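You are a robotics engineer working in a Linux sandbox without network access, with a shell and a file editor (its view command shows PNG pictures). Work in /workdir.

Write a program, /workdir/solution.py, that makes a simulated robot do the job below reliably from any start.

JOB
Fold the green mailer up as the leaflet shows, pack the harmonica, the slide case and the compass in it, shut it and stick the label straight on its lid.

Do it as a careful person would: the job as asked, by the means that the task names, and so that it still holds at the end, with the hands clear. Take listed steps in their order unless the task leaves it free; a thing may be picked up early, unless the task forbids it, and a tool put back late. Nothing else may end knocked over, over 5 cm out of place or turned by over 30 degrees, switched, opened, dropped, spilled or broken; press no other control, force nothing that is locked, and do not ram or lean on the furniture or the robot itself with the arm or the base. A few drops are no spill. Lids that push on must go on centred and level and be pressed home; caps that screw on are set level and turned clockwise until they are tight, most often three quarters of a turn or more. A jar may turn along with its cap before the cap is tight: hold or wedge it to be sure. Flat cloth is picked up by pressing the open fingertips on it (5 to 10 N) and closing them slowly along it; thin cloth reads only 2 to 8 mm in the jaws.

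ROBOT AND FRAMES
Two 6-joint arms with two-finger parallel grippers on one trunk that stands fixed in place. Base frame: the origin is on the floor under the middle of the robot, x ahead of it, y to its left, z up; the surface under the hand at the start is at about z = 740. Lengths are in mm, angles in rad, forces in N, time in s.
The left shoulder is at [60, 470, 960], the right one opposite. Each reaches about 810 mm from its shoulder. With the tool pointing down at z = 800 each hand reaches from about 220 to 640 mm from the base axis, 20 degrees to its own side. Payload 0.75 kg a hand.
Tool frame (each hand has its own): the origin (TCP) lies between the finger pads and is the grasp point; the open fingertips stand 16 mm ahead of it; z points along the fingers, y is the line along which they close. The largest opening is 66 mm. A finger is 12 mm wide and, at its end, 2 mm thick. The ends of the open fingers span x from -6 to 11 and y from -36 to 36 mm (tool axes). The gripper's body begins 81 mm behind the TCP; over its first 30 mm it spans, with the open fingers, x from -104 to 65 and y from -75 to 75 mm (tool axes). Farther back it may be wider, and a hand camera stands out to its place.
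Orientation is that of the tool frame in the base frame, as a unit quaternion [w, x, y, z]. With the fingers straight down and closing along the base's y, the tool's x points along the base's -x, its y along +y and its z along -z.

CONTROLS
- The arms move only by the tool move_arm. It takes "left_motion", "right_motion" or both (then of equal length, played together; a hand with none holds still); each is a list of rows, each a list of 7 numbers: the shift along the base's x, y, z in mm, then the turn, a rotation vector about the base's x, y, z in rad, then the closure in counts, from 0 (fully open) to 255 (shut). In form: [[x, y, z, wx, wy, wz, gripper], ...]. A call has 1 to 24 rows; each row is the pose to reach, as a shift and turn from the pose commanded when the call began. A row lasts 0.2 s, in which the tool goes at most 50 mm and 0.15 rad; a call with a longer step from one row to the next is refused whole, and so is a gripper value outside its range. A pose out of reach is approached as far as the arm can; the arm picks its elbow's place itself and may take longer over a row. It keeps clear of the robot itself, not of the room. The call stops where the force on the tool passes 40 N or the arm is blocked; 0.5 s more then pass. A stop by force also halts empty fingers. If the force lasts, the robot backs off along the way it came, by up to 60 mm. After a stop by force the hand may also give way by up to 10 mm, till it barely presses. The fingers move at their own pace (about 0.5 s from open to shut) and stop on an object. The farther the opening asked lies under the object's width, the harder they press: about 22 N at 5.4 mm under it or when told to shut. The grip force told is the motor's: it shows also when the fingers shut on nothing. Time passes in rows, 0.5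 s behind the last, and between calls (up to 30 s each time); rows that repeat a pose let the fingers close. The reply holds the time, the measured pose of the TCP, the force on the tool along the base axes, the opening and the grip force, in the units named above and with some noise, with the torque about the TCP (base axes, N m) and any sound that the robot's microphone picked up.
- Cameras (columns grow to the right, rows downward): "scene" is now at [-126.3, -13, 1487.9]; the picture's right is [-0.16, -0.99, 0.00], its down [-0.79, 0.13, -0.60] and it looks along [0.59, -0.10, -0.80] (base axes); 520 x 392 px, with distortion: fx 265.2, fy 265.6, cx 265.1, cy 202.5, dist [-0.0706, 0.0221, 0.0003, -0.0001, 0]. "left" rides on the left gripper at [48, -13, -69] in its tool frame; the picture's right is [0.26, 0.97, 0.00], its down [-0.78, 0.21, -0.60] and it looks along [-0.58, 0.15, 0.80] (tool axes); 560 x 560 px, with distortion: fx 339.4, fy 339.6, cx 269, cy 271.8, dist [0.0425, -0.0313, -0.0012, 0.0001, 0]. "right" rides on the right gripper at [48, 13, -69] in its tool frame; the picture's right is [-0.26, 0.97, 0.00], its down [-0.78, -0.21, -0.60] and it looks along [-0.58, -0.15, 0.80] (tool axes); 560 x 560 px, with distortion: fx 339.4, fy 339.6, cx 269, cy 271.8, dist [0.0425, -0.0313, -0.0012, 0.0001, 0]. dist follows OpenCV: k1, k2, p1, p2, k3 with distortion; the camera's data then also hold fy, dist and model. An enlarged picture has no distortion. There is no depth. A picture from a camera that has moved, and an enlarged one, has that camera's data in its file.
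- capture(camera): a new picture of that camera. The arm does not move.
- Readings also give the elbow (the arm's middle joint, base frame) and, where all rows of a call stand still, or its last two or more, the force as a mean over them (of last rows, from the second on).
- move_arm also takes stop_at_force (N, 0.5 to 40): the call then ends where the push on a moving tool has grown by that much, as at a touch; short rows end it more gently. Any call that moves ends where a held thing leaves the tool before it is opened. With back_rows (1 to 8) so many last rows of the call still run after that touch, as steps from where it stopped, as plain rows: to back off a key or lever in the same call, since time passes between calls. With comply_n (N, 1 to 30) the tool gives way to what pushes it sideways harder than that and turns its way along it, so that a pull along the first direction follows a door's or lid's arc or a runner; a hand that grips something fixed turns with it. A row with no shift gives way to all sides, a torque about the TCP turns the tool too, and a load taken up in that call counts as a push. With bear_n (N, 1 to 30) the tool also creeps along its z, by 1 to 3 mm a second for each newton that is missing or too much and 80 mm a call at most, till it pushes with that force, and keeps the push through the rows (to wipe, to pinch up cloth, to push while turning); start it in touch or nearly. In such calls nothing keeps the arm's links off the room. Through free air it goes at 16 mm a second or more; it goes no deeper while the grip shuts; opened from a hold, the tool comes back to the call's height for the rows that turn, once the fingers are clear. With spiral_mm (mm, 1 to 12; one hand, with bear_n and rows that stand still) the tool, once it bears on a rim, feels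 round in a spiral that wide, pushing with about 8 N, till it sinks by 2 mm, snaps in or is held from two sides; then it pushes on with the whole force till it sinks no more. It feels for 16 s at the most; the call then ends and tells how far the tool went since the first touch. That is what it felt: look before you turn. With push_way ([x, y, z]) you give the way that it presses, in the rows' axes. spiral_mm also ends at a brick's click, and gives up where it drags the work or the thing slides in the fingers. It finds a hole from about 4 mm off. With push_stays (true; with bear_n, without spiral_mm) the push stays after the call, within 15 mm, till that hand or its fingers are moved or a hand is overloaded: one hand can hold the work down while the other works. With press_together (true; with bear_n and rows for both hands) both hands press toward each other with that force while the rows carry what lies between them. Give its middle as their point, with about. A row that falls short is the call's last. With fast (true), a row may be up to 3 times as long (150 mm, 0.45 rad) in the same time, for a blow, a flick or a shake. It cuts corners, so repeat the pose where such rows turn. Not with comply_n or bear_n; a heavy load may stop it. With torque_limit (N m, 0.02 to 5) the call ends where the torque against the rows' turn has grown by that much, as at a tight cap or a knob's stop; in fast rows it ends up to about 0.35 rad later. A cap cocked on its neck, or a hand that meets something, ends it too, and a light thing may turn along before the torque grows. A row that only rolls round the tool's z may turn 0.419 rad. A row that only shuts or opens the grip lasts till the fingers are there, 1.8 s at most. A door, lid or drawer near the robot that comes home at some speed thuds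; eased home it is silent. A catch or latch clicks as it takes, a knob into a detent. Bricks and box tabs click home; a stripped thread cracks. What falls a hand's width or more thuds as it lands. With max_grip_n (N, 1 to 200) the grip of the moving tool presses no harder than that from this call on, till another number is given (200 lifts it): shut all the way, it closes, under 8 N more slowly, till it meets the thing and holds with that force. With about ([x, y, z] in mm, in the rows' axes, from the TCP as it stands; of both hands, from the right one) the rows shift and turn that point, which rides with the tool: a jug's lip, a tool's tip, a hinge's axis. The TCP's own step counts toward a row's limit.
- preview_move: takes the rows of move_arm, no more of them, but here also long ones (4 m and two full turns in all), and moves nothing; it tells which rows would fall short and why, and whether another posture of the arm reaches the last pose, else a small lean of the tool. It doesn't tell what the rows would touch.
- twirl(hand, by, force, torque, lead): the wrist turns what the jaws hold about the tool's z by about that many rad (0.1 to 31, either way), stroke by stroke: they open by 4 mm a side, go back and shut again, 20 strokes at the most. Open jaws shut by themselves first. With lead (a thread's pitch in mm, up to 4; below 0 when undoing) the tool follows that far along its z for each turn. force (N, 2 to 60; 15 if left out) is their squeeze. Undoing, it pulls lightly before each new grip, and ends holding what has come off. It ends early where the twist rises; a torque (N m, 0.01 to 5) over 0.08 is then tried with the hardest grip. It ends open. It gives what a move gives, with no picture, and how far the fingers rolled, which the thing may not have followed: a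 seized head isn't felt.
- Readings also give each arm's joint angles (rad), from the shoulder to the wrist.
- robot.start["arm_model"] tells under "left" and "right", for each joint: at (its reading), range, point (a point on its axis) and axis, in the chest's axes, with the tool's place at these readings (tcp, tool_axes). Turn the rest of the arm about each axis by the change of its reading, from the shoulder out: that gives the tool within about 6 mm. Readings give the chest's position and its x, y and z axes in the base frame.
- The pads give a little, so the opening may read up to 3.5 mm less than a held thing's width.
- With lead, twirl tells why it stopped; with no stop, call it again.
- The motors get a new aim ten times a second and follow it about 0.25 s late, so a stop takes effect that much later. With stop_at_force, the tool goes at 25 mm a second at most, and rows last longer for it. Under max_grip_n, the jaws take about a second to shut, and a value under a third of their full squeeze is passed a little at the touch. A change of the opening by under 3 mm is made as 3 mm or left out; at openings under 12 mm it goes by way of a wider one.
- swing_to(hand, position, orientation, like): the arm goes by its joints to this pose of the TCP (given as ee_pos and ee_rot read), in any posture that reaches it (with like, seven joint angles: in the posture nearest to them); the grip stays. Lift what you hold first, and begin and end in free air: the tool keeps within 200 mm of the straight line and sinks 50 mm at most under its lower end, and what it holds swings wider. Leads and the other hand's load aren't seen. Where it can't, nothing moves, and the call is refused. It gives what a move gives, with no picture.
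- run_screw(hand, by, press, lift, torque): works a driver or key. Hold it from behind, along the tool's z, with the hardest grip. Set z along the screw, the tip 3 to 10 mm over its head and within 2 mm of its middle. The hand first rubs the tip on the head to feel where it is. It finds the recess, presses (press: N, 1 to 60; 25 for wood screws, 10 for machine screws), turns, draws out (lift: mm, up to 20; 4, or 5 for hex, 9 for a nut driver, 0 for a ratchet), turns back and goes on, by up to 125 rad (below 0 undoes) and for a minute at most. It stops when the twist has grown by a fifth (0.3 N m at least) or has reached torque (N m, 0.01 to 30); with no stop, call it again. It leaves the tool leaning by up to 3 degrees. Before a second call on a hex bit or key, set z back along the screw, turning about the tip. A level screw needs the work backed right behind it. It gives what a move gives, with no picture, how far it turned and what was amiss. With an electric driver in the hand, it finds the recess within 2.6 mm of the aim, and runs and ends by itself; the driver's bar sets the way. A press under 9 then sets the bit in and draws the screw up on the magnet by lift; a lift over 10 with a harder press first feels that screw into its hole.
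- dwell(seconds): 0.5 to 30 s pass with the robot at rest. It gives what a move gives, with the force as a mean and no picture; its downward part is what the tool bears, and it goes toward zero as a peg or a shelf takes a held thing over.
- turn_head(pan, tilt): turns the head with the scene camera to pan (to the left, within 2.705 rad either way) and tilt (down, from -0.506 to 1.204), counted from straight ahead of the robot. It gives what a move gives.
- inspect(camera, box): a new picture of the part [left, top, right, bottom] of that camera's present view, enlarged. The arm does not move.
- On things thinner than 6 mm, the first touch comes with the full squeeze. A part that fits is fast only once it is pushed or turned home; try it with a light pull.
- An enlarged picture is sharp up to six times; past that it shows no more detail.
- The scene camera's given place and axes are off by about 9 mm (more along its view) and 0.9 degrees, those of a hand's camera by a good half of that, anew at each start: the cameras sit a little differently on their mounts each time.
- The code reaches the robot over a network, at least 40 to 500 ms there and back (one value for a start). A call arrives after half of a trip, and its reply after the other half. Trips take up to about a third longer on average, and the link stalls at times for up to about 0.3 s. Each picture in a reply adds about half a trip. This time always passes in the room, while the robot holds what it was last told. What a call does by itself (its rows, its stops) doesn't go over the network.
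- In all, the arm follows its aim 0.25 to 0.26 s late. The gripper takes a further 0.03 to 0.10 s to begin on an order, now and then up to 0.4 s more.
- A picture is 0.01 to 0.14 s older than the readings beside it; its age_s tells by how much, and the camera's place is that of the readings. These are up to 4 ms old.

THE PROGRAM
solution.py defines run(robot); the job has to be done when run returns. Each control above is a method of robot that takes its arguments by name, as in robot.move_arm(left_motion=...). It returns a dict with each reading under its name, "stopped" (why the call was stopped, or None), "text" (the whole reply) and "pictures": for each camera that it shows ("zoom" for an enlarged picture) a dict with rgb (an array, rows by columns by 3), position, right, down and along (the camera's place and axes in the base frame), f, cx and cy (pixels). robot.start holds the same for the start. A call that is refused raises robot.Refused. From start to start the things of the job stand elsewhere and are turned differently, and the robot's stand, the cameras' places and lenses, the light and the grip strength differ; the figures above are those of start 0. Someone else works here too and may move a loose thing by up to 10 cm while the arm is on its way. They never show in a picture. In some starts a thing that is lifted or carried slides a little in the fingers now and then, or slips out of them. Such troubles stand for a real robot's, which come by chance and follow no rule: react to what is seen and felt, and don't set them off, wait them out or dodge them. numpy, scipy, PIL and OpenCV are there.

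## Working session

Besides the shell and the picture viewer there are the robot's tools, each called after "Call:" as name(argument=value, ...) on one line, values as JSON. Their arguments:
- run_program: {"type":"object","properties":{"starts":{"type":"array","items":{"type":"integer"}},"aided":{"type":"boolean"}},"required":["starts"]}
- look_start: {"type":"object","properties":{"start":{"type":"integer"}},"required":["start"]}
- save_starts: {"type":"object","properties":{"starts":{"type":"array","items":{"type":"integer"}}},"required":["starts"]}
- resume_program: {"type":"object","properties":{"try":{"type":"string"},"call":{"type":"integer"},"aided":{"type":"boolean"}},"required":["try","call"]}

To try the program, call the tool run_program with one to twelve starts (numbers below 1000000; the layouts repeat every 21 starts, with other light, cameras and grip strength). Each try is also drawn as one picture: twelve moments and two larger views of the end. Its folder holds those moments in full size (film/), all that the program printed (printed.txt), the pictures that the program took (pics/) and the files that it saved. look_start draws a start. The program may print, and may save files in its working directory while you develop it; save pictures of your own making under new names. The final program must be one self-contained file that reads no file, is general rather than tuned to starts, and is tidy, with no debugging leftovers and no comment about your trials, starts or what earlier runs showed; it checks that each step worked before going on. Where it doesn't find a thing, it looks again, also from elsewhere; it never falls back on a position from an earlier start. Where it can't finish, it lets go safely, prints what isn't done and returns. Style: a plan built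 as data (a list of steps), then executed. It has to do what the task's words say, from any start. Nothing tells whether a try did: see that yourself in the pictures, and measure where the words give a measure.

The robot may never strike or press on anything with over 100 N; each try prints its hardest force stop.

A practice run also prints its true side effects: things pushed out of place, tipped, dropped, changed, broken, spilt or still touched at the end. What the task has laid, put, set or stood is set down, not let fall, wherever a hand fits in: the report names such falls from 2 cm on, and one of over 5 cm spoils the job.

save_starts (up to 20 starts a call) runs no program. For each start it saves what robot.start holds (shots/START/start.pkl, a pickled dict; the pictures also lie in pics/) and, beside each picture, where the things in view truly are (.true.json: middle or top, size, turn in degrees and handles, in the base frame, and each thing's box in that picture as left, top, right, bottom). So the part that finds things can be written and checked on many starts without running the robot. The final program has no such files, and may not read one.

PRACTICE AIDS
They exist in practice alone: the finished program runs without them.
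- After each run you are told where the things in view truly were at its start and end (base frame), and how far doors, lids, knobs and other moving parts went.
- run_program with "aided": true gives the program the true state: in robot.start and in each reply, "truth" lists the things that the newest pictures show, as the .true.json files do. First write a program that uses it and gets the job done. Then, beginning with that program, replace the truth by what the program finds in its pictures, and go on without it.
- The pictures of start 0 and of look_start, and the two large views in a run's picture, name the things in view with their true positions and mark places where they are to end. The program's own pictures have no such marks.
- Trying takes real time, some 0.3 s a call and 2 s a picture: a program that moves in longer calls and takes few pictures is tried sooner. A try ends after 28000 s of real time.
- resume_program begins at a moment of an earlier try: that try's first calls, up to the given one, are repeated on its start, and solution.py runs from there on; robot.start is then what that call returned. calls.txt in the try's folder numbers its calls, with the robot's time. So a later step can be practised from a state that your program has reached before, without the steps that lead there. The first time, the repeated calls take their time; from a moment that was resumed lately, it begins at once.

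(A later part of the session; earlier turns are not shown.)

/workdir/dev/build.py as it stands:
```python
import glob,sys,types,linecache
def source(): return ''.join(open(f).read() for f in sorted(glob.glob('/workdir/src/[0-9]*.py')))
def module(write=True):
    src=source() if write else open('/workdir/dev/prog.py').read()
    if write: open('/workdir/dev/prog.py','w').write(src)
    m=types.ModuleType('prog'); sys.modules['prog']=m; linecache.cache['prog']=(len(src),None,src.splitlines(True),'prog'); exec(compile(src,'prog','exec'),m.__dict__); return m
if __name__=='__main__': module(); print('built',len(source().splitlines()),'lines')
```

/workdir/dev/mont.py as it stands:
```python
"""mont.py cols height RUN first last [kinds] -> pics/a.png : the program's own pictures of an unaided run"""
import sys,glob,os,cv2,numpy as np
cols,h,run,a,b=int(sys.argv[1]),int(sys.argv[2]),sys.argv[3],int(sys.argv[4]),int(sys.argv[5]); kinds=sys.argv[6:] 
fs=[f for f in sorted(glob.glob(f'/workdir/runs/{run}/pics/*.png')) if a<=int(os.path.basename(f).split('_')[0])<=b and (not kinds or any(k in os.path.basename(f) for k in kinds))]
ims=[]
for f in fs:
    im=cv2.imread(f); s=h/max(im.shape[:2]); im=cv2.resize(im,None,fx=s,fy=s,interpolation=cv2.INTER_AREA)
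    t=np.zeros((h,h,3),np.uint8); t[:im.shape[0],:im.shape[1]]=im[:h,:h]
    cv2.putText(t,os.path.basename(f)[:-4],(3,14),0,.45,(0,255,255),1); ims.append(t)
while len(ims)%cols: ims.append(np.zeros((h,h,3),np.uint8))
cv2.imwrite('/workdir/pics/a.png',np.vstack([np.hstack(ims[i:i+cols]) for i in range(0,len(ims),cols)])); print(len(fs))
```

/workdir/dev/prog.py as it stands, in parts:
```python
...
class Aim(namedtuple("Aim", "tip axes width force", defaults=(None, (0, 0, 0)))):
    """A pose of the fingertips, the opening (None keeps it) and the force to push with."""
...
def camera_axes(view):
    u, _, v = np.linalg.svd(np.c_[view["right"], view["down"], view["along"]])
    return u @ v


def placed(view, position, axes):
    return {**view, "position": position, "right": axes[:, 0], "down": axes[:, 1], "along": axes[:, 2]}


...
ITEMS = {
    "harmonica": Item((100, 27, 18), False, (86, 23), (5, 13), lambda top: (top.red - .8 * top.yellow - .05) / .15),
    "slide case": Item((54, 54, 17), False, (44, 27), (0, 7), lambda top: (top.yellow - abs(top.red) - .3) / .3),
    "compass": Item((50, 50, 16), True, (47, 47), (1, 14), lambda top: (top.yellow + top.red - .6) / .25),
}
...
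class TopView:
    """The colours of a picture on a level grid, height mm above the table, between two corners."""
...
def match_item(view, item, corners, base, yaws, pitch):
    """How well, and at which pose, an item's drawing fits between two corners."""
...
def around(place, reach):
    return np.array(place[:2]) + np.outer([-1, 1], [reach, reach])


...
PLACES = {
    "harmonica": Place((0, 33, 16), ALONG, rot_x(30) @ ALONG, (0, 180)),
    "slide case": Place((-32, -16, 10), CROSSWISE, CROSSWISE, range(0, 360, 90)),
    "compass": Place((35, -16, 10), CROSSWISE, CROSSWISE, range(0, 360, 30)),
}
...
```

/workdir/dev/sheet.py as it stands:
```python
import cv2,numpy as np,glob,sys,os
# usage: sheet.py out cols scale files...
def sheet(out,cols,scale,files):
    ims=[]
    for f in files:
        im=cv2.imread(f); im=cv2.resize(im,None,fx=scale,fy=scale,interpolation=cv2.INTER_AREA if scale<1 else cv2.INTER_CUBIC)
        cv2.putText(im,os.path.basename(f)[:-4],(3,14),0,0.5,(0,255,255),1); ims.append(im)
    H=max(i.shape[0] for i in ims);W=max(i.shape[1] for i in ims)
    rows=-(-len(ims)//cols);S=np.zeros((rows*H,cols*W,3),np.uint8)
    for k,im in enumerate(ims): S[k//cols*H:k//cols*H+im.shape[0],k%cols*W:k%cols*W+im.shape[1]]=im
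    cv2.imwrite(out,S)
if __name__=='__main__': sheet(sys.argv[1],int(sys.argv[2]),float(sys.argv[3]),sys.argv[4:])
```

View /workdir/pics/a.png

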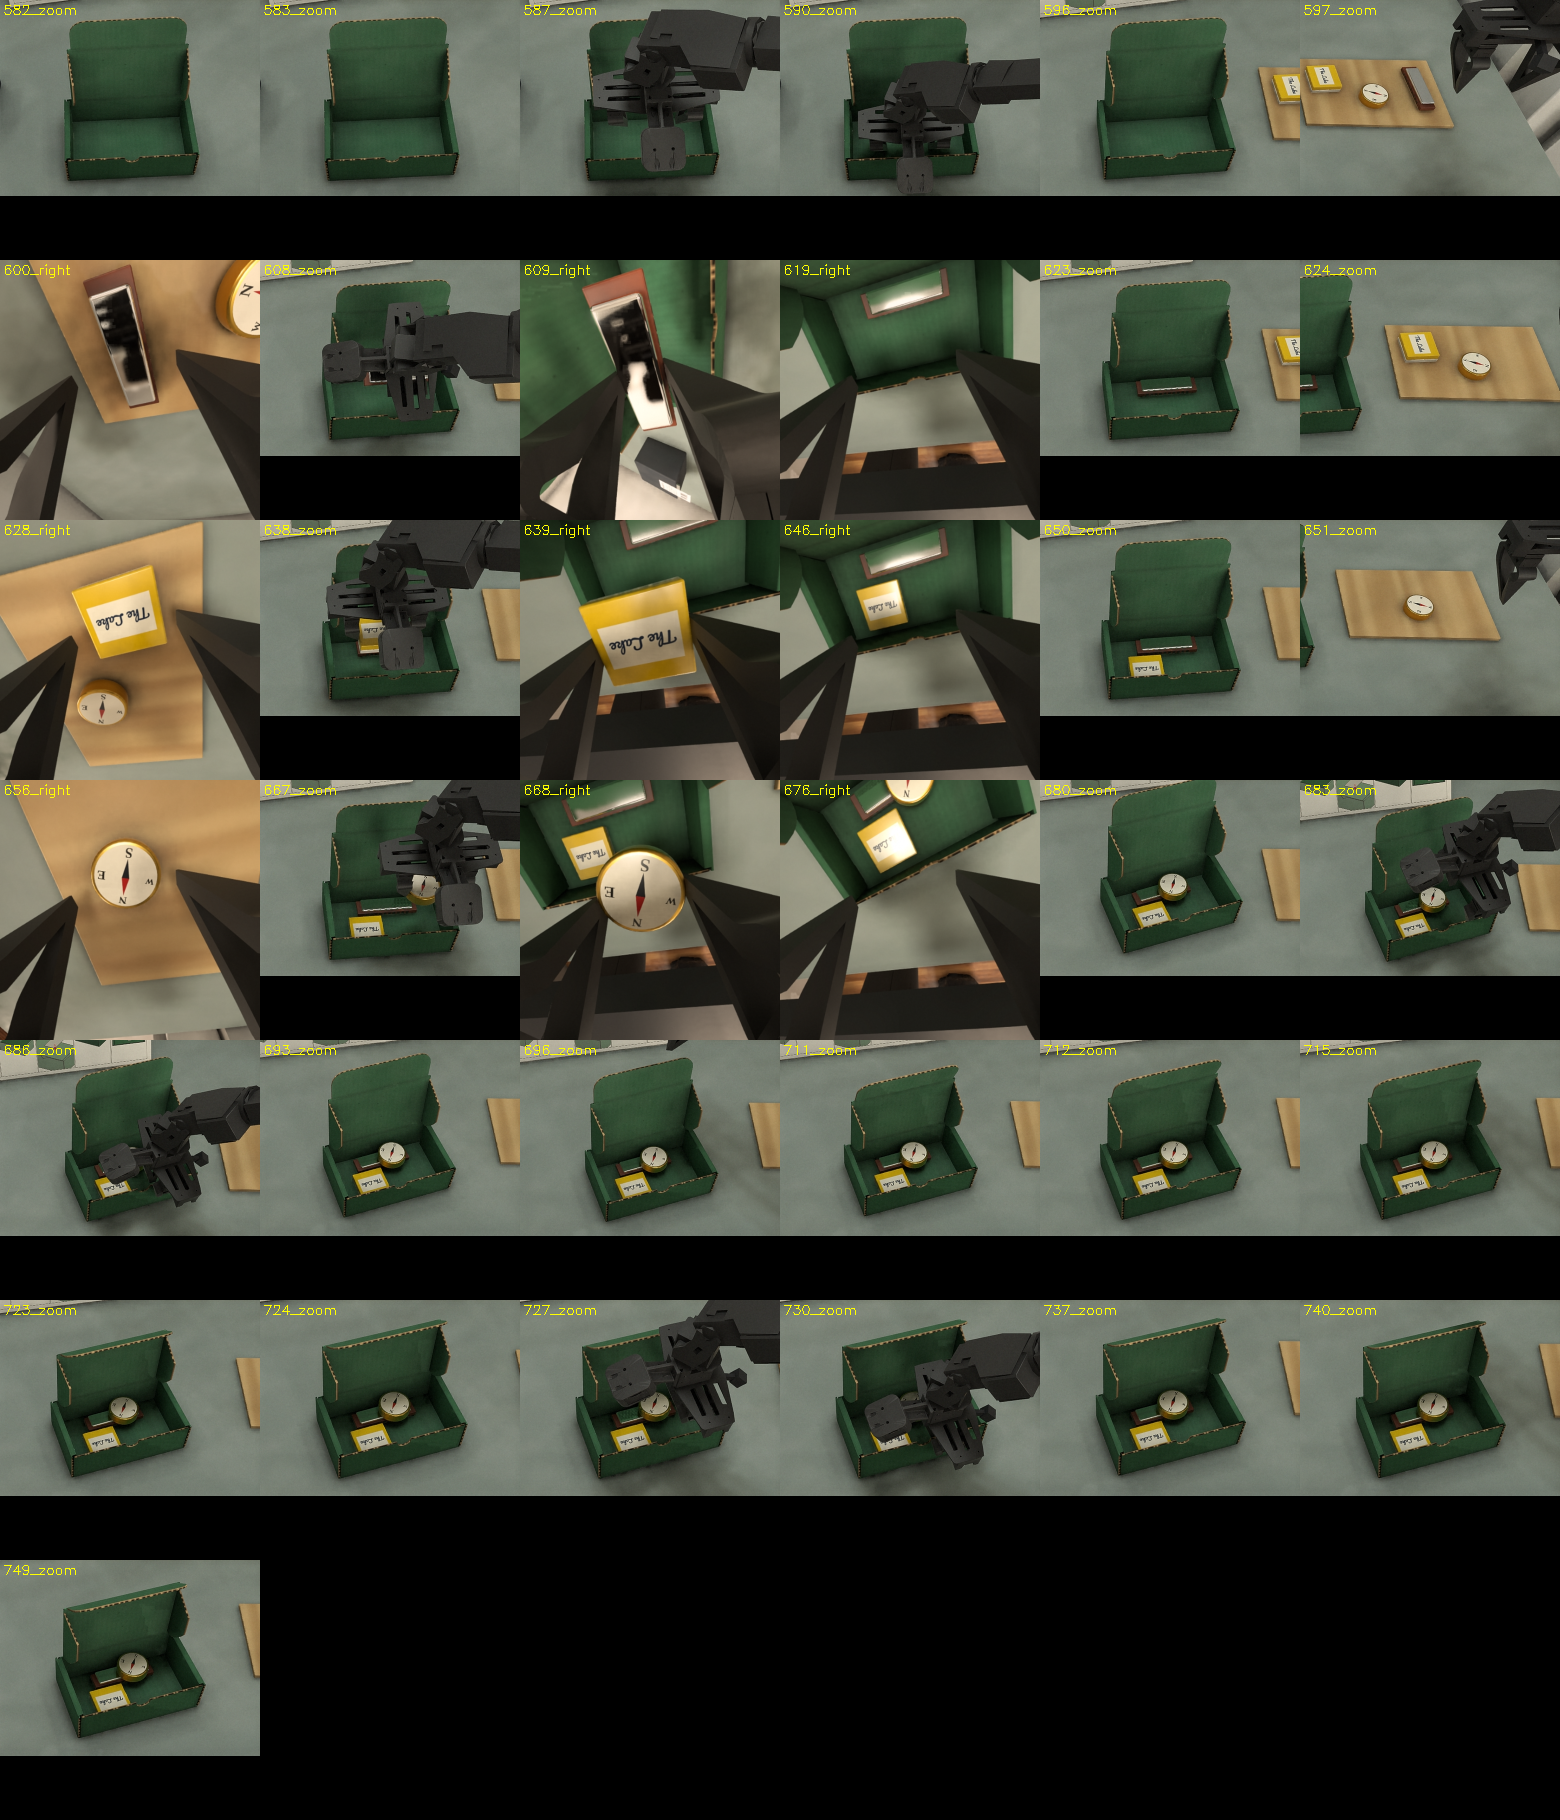

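```bash
cd /workdir && cat runs/104_start42/pics/668_right.json; echo; cat dev/harness.py | head -80
```

```text
{"position": [401.0, -168.9, 962.8], "right": [-0.1003, -0.9949, 0.0055], "down": [-0.8889, 0.0921, 0.4487], "along": [-0.447, 0.0401, -0.8936], "f": 339.4, "cx": 269.0, "cy": 271.8, "fy": 339.6, "dist": [0.0425, -0.0313, -0.0012, 0.0001, 0], "model": "radial", "age_s": 0.097}
"""logging proxy, truth comparison and snapshots round the program in src/"""
import sys,pickle,re,copy,traceback,time; sys.path.insert(0,'/workdir/dev')
import numpy as np, build
P=build.module(write=False)
np.set_printoptions(precision=1,suppress=True,linewidth=200)
NAMES={'front wall':'front','back wall':'back','lid':'lid','tuck flap':'flap'}
for h in ('left','right'):
    NAMES.update({h+' front ear':h+' front ear',h+' back ear':h+' back ear',h+' outer wall':h+' outer',h+' lid wing':h+' wing',h+' wall top':h+' rim',h+' inner wall':h+' inner'})
def ab(k): return {'front':'F','back':'B','lid':'L','flap':'T'}.get(k) or (k[0]+'t' if k.endswith('rim') else ''.join(w[0] for w in k.split()))
class Proxy:
    def __init__(s,robot,n=0):
        s.r=robot; s.start=robot.start; s.Refused=robot.Refused; s.n=n; s.log=[]; s.T={}; s.job=None; s.last=dict(robot.start); s.out=open('trace.txt','w'); s.pics=0; s.truth(robot.start)
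    def truth(s,r):
        for t in r.get('truth') or []: s.T[t['name'].replace('green mailer ','')]={**t,'n':s.n}
    def trace(s,*a): print(s.n,*a,file=s.out,flush=True)
    def __getattr__(s,name):
        def call(**kw):
            fr=[f for f in traceback.extract_stack() if f.filename=='prog' or f.filename.endswith('solution.py')]
            where='>'.join('%s:%d'%(f.name,f.lineno) for f in fr if f.name not in('run','send','play','move','together','push','set_order','swing','go','travel','call','<module>','attempt','carry_out'))
            r=getattr(s.r,name)(**kw); s.n+=1; s.truth(r); s.last.update(r); J=s.job
            e=dict(n=s.n,name=name,where=where,time=r.get('time'),text=r['text'],T=copy.deepcopy(s.T) if r.get('truth') else None,pictures={k:{a:b for a,b in v.items() if a!='rgb'} for k,v in r.get('pictures',{}).items()},kw={k:v for k,v in kw.items() if 'motion' not in k})
            if J is not None:
                e.update(state=dict(J.state),scene_error=J.scene_error,errors={k:a.errors for k,a in J.rig.arms.items()},joints={k:np.delete(s.last[h+'_joint angles'],2) for k,h in P.HAND.items()},things=dict((k,tuple(v)) for k,v in J.things.items()),leaflet=J.leaflet[:,0].min(initial=999),shift=getattr(J,'shift',None))
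            s.log.append(e)
            extra=' | '.join(l for l in r['text'].split('\n') if l.startswith(('stopped','heard')) or 'out of reach' in l).replace('; the commanded pose is now the measured one','')
            if name in('move_arm','dwell') and J is not None:
                t=''
                for k,h in P.HAND.items():
                    if name=='dwell' or h+'_motion' in kw:
                        a=copy.copy(J.rig.arms[k]); a.read(r); Rb=P.frame(J.pose)[0]; tip=a.true_aim().tip
                        t+=' |%s %s e%s f%s w%.0f/%.0f'%(h[0],P.to_local(J.pose,tip).round().astype(int),(Rb.T@(tip-a.aim.tip)).round(1),(Rb.T@r[h+'_ft_force']).round().astype(int),r[h+'_width'],r[h+'_grasp_force'])
                s.trace('%.0f'%r['time'],where,t,extra)
            elif name!='swing_to' or extra: s.trace(name,where,extra)
            if extra and 'left the tool' not in extra and 'click' not in extra: print(s.n,where,extra[:150])
            return r
        return call
    def true_state(s):
        o={NAMES[k]:t['now'] for k,t in s.T.items() if k in NAMES and t['n']==s.n and 'now' in t}
        t=s.T.get('green mailer')
        if t: o.update(x=t['centre'][0],y=t['centre'][1],yaw=t['yaw'],tilt=t['tilt'])
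        return o
    def compare(s,state):
        o=s.true_state(); sh=getattr(s.job,'shift',np.zeros(3))
        t='%.0f,%.0f,%.1f'%tuple(state[k] for k in P.POSE)
        if 'x' not in o: return t+' '+' '.join('%s=%.0f'%(ab(k),state[k]) for k in P.FOLDS if abs(state[k])>3)
        t+=' d%s%s '%((np.array([state[k]-o[k] for k in P.POSE])-sh),' TILT%d'%o['tilt'] if o['tilt'] else '')
        for k in P.FOLDS:
            w='%d+%d'%(o.get(k[:-4]+'rim',-1),o.get(k[:-4]+'inner',-1)) if 'roll' in k else '%d'%o[k] if k in o else '?'
            if abs(state[k])>3 or w not in('?','0','-1','1','0+0','-1+-1','2','-2'): t+='%s=%.0f/%s '%(ab(k),state[k],w)
        return t
def start(robot,resume=None):
    """returns the job; resume=(run folder, call)"""
    px=Proxy(robot,resume[1] if resume else 0)
    if resume:
        job=P.Job.__new__(P.Job); job.__dict__.update(pickle.load(open('/workdir/runs/%s/snap_%d.pkl'%resume,'rb'))); job.robot=job.rig.robot=px; job.__dict__.setdefault('taken_from',None); job.__dict__.setdefault('covered',P.NO_POINTS); job.__dict__.setdefault('backdrop',P.NO_POINTS)
        for h in P.HAND.values():
            if h+'_width' not in px.last: px.last.update(job.last)
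    else: job=P.Job(px)
    px.job=job; return job
def snap(job,tag=''):
    px=job.robot; job.robot=job.rig.robot=None; job.last={k:v for k,v in px.last.items() if k not in('pictures','arm_model')}
    pickle.dump(dict(job.__dict__),open('snap_%d.pkl'%px.n,'wb')); job.robot=job.rig.robot=px; px.trace('SNAP',tag)
def finish(job): pickle.dump(job.robot.log,open('log.pkl','wb'))
_look=P.Job.look
def look(job,*a,**k):
    _look(job,*a,**k); job.robot.trace('LOOK',job.robot.compare(job.state))
P.Job.look=look
def peek(job,tag=''):
    job.zoom(P.card_points(job.pose,job.state),70); o=job.robot.true_state()
    t=' '.join('%s=%d'%(ab(k) if k not in('x','y','yaw','tilt') else k,v) for k,v in o.items() if abs(v)>=2); job.robot.trace('PEEK',tag,t); return t
P.peek=peek
P.note=lambda job,*a: job.robot.trace('NOTE',*a)
def true_pose(job):
    import blank
    T={k:v for k,v in job.robot.T.items() if v['n']==job.robot.n}; T['green mailer']=job.robot.T['green mailer']; p=blank.truepose(T); return np.array([p[0],p[1],np.degrees(p[2])])
def main(robot,resume=None,first=0,last=99,tries=None,before=None):
    job=start(robot,resume); px=job.robot
    if tries: P.TRIES=tries
    try:
        if before: before(job)
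```

```bash
cd /workdir && sed -n 80,120p dev/harness.py; cat > dev/inhand.py <<'E'
"""offset_in_hand on saved pictures of unaided runs (nominal camera mount)"""
import sys,glob,json,os; sys.path.insert(0,'/workdir/dev')
import build,numpy as np,cv2
P=build.module(write=False)
def load(f):
    v={k:np.array(x) if isinstance(x,list) else x for k,x in json.load(open(f[:-4]+'.json')).items()}
    v['rgb']=cv2.imread(f)[...,::-1].copy(); return v
MOUNT=np.array([[-.26,.97,0],[-.78,-.21,-.6],[-.58,-.15,.8]]).T
def hand_of(v):
    u,_,w=np.linalg.svd(MOUNT); axes=P.camera_axes(v)@(u@w).T
    return P.Aim(v['position']-axes@(np.array([48,13,-69])-P.TIP),axes)
def off(v,name):
    hand=hand_of(v); rot=P.PLACES[name].picked@hand.axes.T
    view=P.placed(v,rot@(v['position']-hand.tip)+(P.TABLE+P.GRASP_HEIGHT)*P.UP,rot@P.camera_axes(v))
    return view,P.match_item(view,P.ITEMS[name],P.around((0,0),80),0,[0],1)
if __name__=='__main__':
    v=load('/workdir/runs/104_start42/pics/668_right.png'); view,m=off(v,'compass'); print(m)
    top=P.TopView(view,P.around((0,0),80),16,1); c=np.clip(P.ITEMS['compass'].colour(top),0,1)
    cv2.imwrite('/workdir/pics/a.png',np.hstack([cv2.resize(np.dstack([np.uint8(x)]*3),(560,560))[::-1] for x in (top.light,c*255)]+[v['rgb'][...,::-1]]))
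E
python3 dev/inhand.py; grep -h "in hand" runs/10[23]_*/trace.txt | awk '{printf "%.2f,%d,%d  ",$5,$6,$7}'
```

```text
        if before: before(job)
        for i,step in enumerate(P.PLAN):
            if not first<=i<=last: continue
            snap(job,'%d %s'%(i,step.aim)); n=px.n; ok=P.carry_out(job,step)
            if i==0 and ok:
                job.look()
                if px.T: job.shift=np.array([job.state[k] for k in P.POSE])-true_pose(job)
            line=[l for l in open('trace.txt') if ' LOOK ' in l][-1].split('LOOK')[1].strip()
            px.trace('END',i,step.aim,ok,line)
            if not ok: print('FAILED',i,step.aim,'@%d'%n,line); break
        else: print('ok to',min(last,len(P.PLAN)-1),'@%d'%px.n,line)
        snap(job,'end')
    finally: finish(job)
(np.float32(0.6772814), np.float64(8.0), np.float64(-75.0), np.float64(0.0))
0.62,-4,2  0.64,-1,3  0.57,-1,-1  0.52,-4,2  0.60,-3,-2  0.57,-2,1  0.33,6,-1  0.40,-1,13  0.63,-1,0  0.68,-10,2  0.80,-1,-2  0.52,-2,-4  0.60,-6,2  0.66,-1,-1  0.54,-1,-1  0.45,-2,2  0.75,-2,0  0.52,-1,-1  0.57,-5,0  0.79,-2,1  0.59,-2,0  0.59,-4,2  0.58,0,1  0.52,-22,9  0.63,-4,2  0.72,-1,-1  0.55,-2,0  0.59,-4,2  0.50,-1,-1  0.50,-1,1  0.54,5,2  0.56,-1,-2  0.55,-2,0  0.29,-5,-2  0.56,-1,1  0.59,-2,-3  0.48,-6,1  0.77,0,-1  0.53,-1,-3  
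```

View /workdir/pics/a.png

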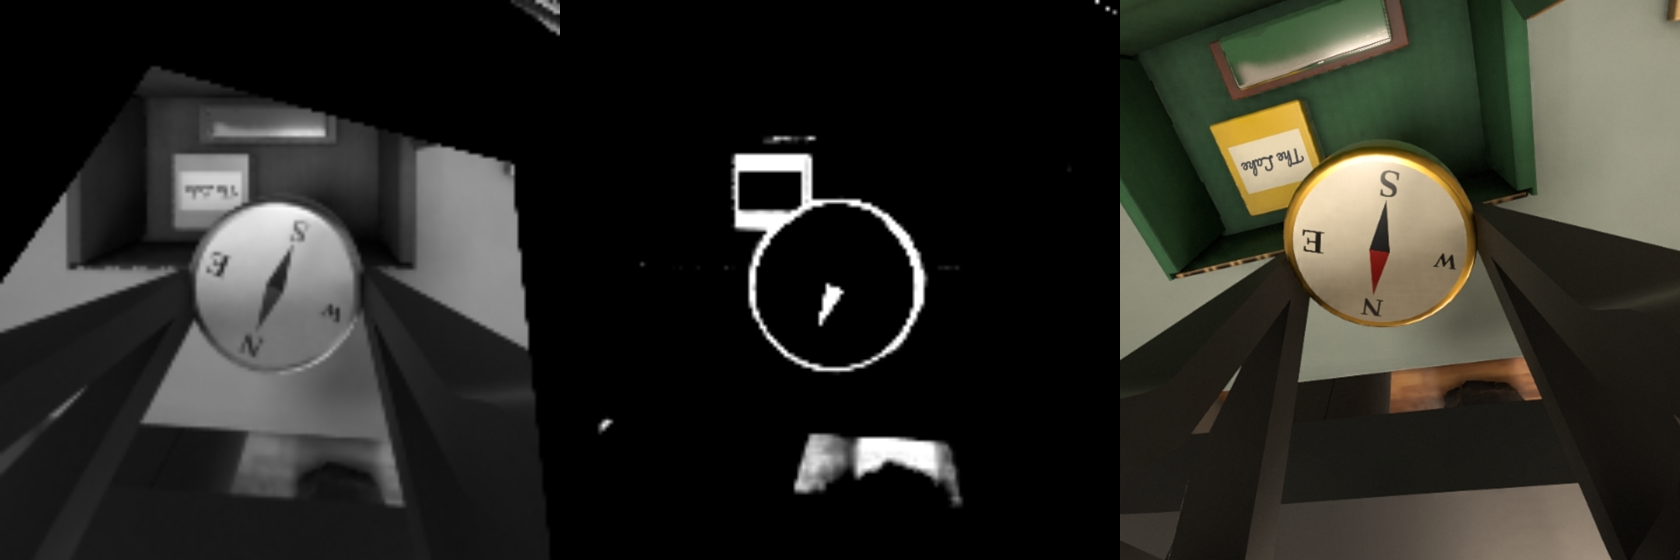

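```bash
cd /workdir && ls runs/104_start43/pics | grep png | tail -24 | tr '\n' ' '; python3 dev/mont.py 6 260 104_start43 640 720
```

```text
623_zoom.png 626_zoom.png 639_zoom.png 640_zoom.png 644_zoom.png 647_zoom.png 652_zoom.png 653_zoom.png 654_zoom.png 662_zoom.png 664_zoom.png 665_scene.png 666_zoom.png 671_zoom.png 672_zoom.png 673_zoom.png 676_zoom.png 678_zoom.png 695_zoom.png 696_zoom.png 697_zoom.png 698_zoom.png 721_zoom.png 722_zoom.png 19
```

View /workdir/pics/a.png

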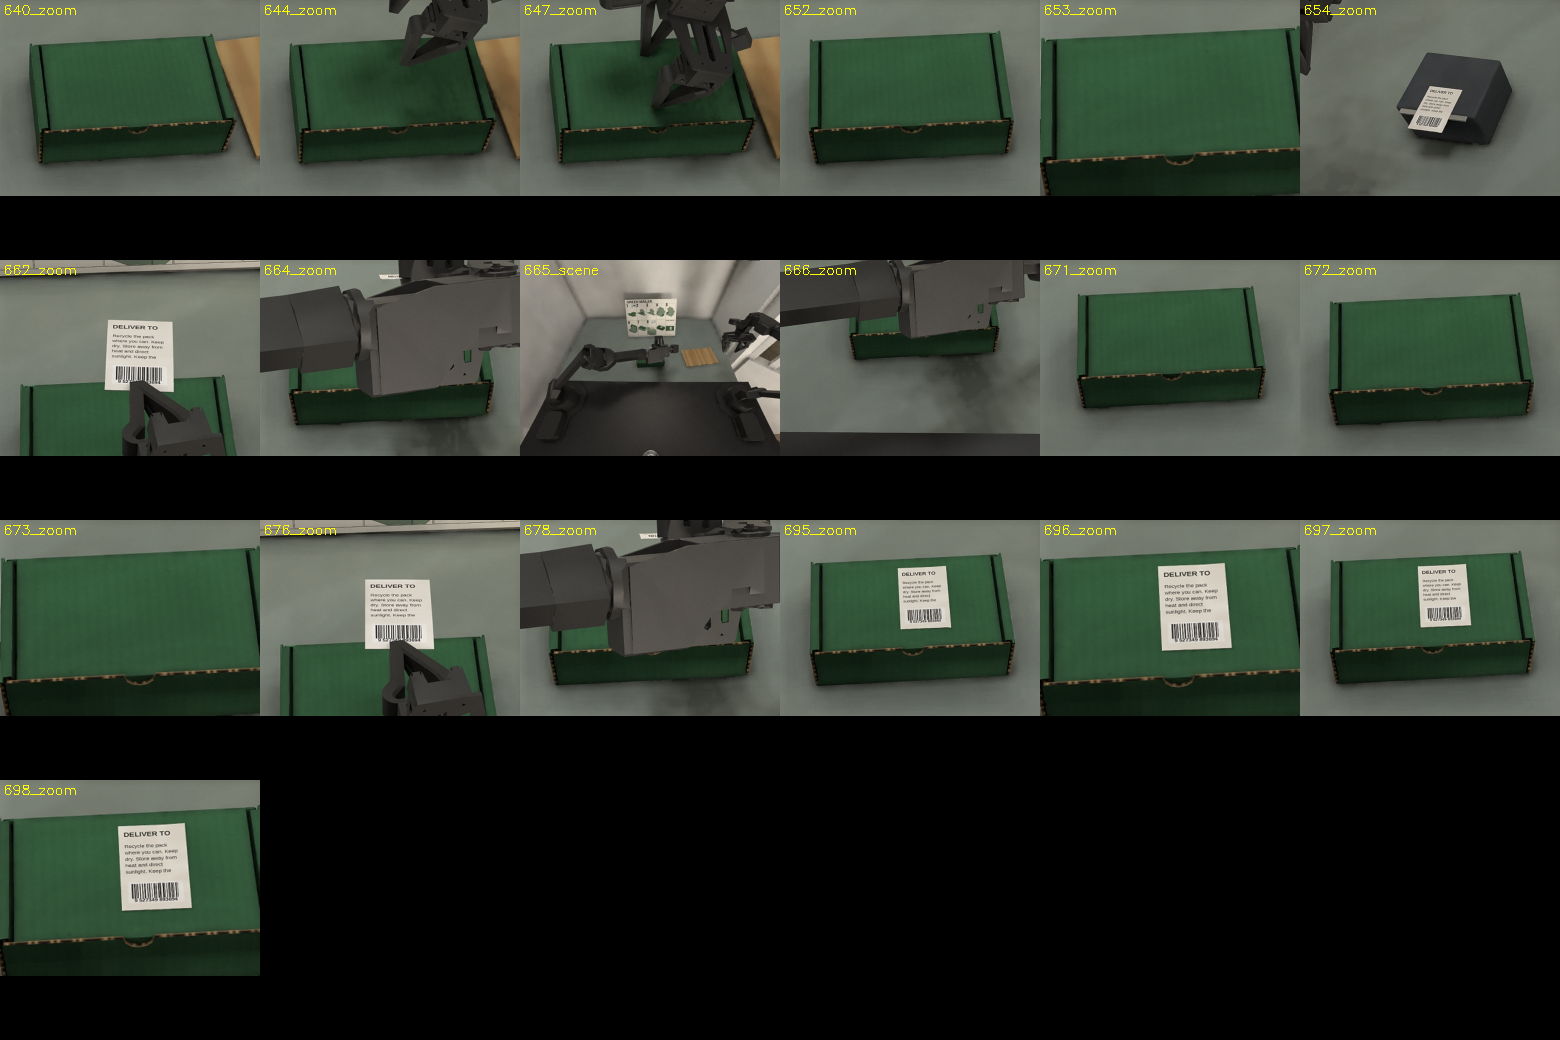

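```bash
cd /workdir && cat dev/logs.py dev/show.py | head -50; python3 dev/mont.py 6 270 104_start47 325 460 zoom
```

```text
import sys,glob,pickle,cv2,os; sys.path.insert(0,'/workdir/dev')
import numpy as np, build
P=build.module(); np.set_printoptions(precision=1,suppress=True,linewidth=200)
def pictures(run):
    """log entries that carry a picture taken on purpose, with rgb"""
    L=pickle.load(open('/workdir/runs/%s/log.pkl'%run,'rb')); F=sorted(glob.glob('/workdir/runs/%s/pics/*.png'%run)); out=[]
    E=[(e,k) for e in L for k in e['pictures']]
    for (e,k),f in zip(E[::-1],F[::-1]):
        assert f.endswith(k+'.png'),(f,k)
        out.append({**e,'kind':k,'file':f,'view':{**e['pictures'][k],'rgb':cv2.imread(f)[...,::-1].copy()}})
    return out[::-1]
def fixed(e):
    c=e['kw']['camera']
    if c=='scene': return P.nudged(e['view'],e['scene_error'])
    s=-1 if c=='left' else 1
    return P.hand_view(s,e['joints'][s],e['view'],e['errors'][s])
"""show.py cols scale run:n,n,n ... -> pics/a.png (pictures by call number)"""
import sys; sys.path.insert(0,'/workdir/dev')
import pickle,glob
from sheet import sheet
fs=[]
for a in sys.argv[3:]:
    run,ns=a.split(':')
    L=pickle.load(open('/workdir/runs/%s/log.pkl'%run,'rb')); F=sorted(glob.glob('/workdir/runs/%s/pics/*.png'%run),key=lambda f:(int(f.split('/')[-1].split('_')[0]),f))
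    E=[e['n'] for e in L for k in e['pictures']]
    m=dict(zip(E[::-1],F[::-1]))
    fs+=[m[int(n)] for n in ns.split(',')]
sheet('/workdir/pics/a.png',int(sys.argv[1]),float(sys.argv[2]),fs)
19
```

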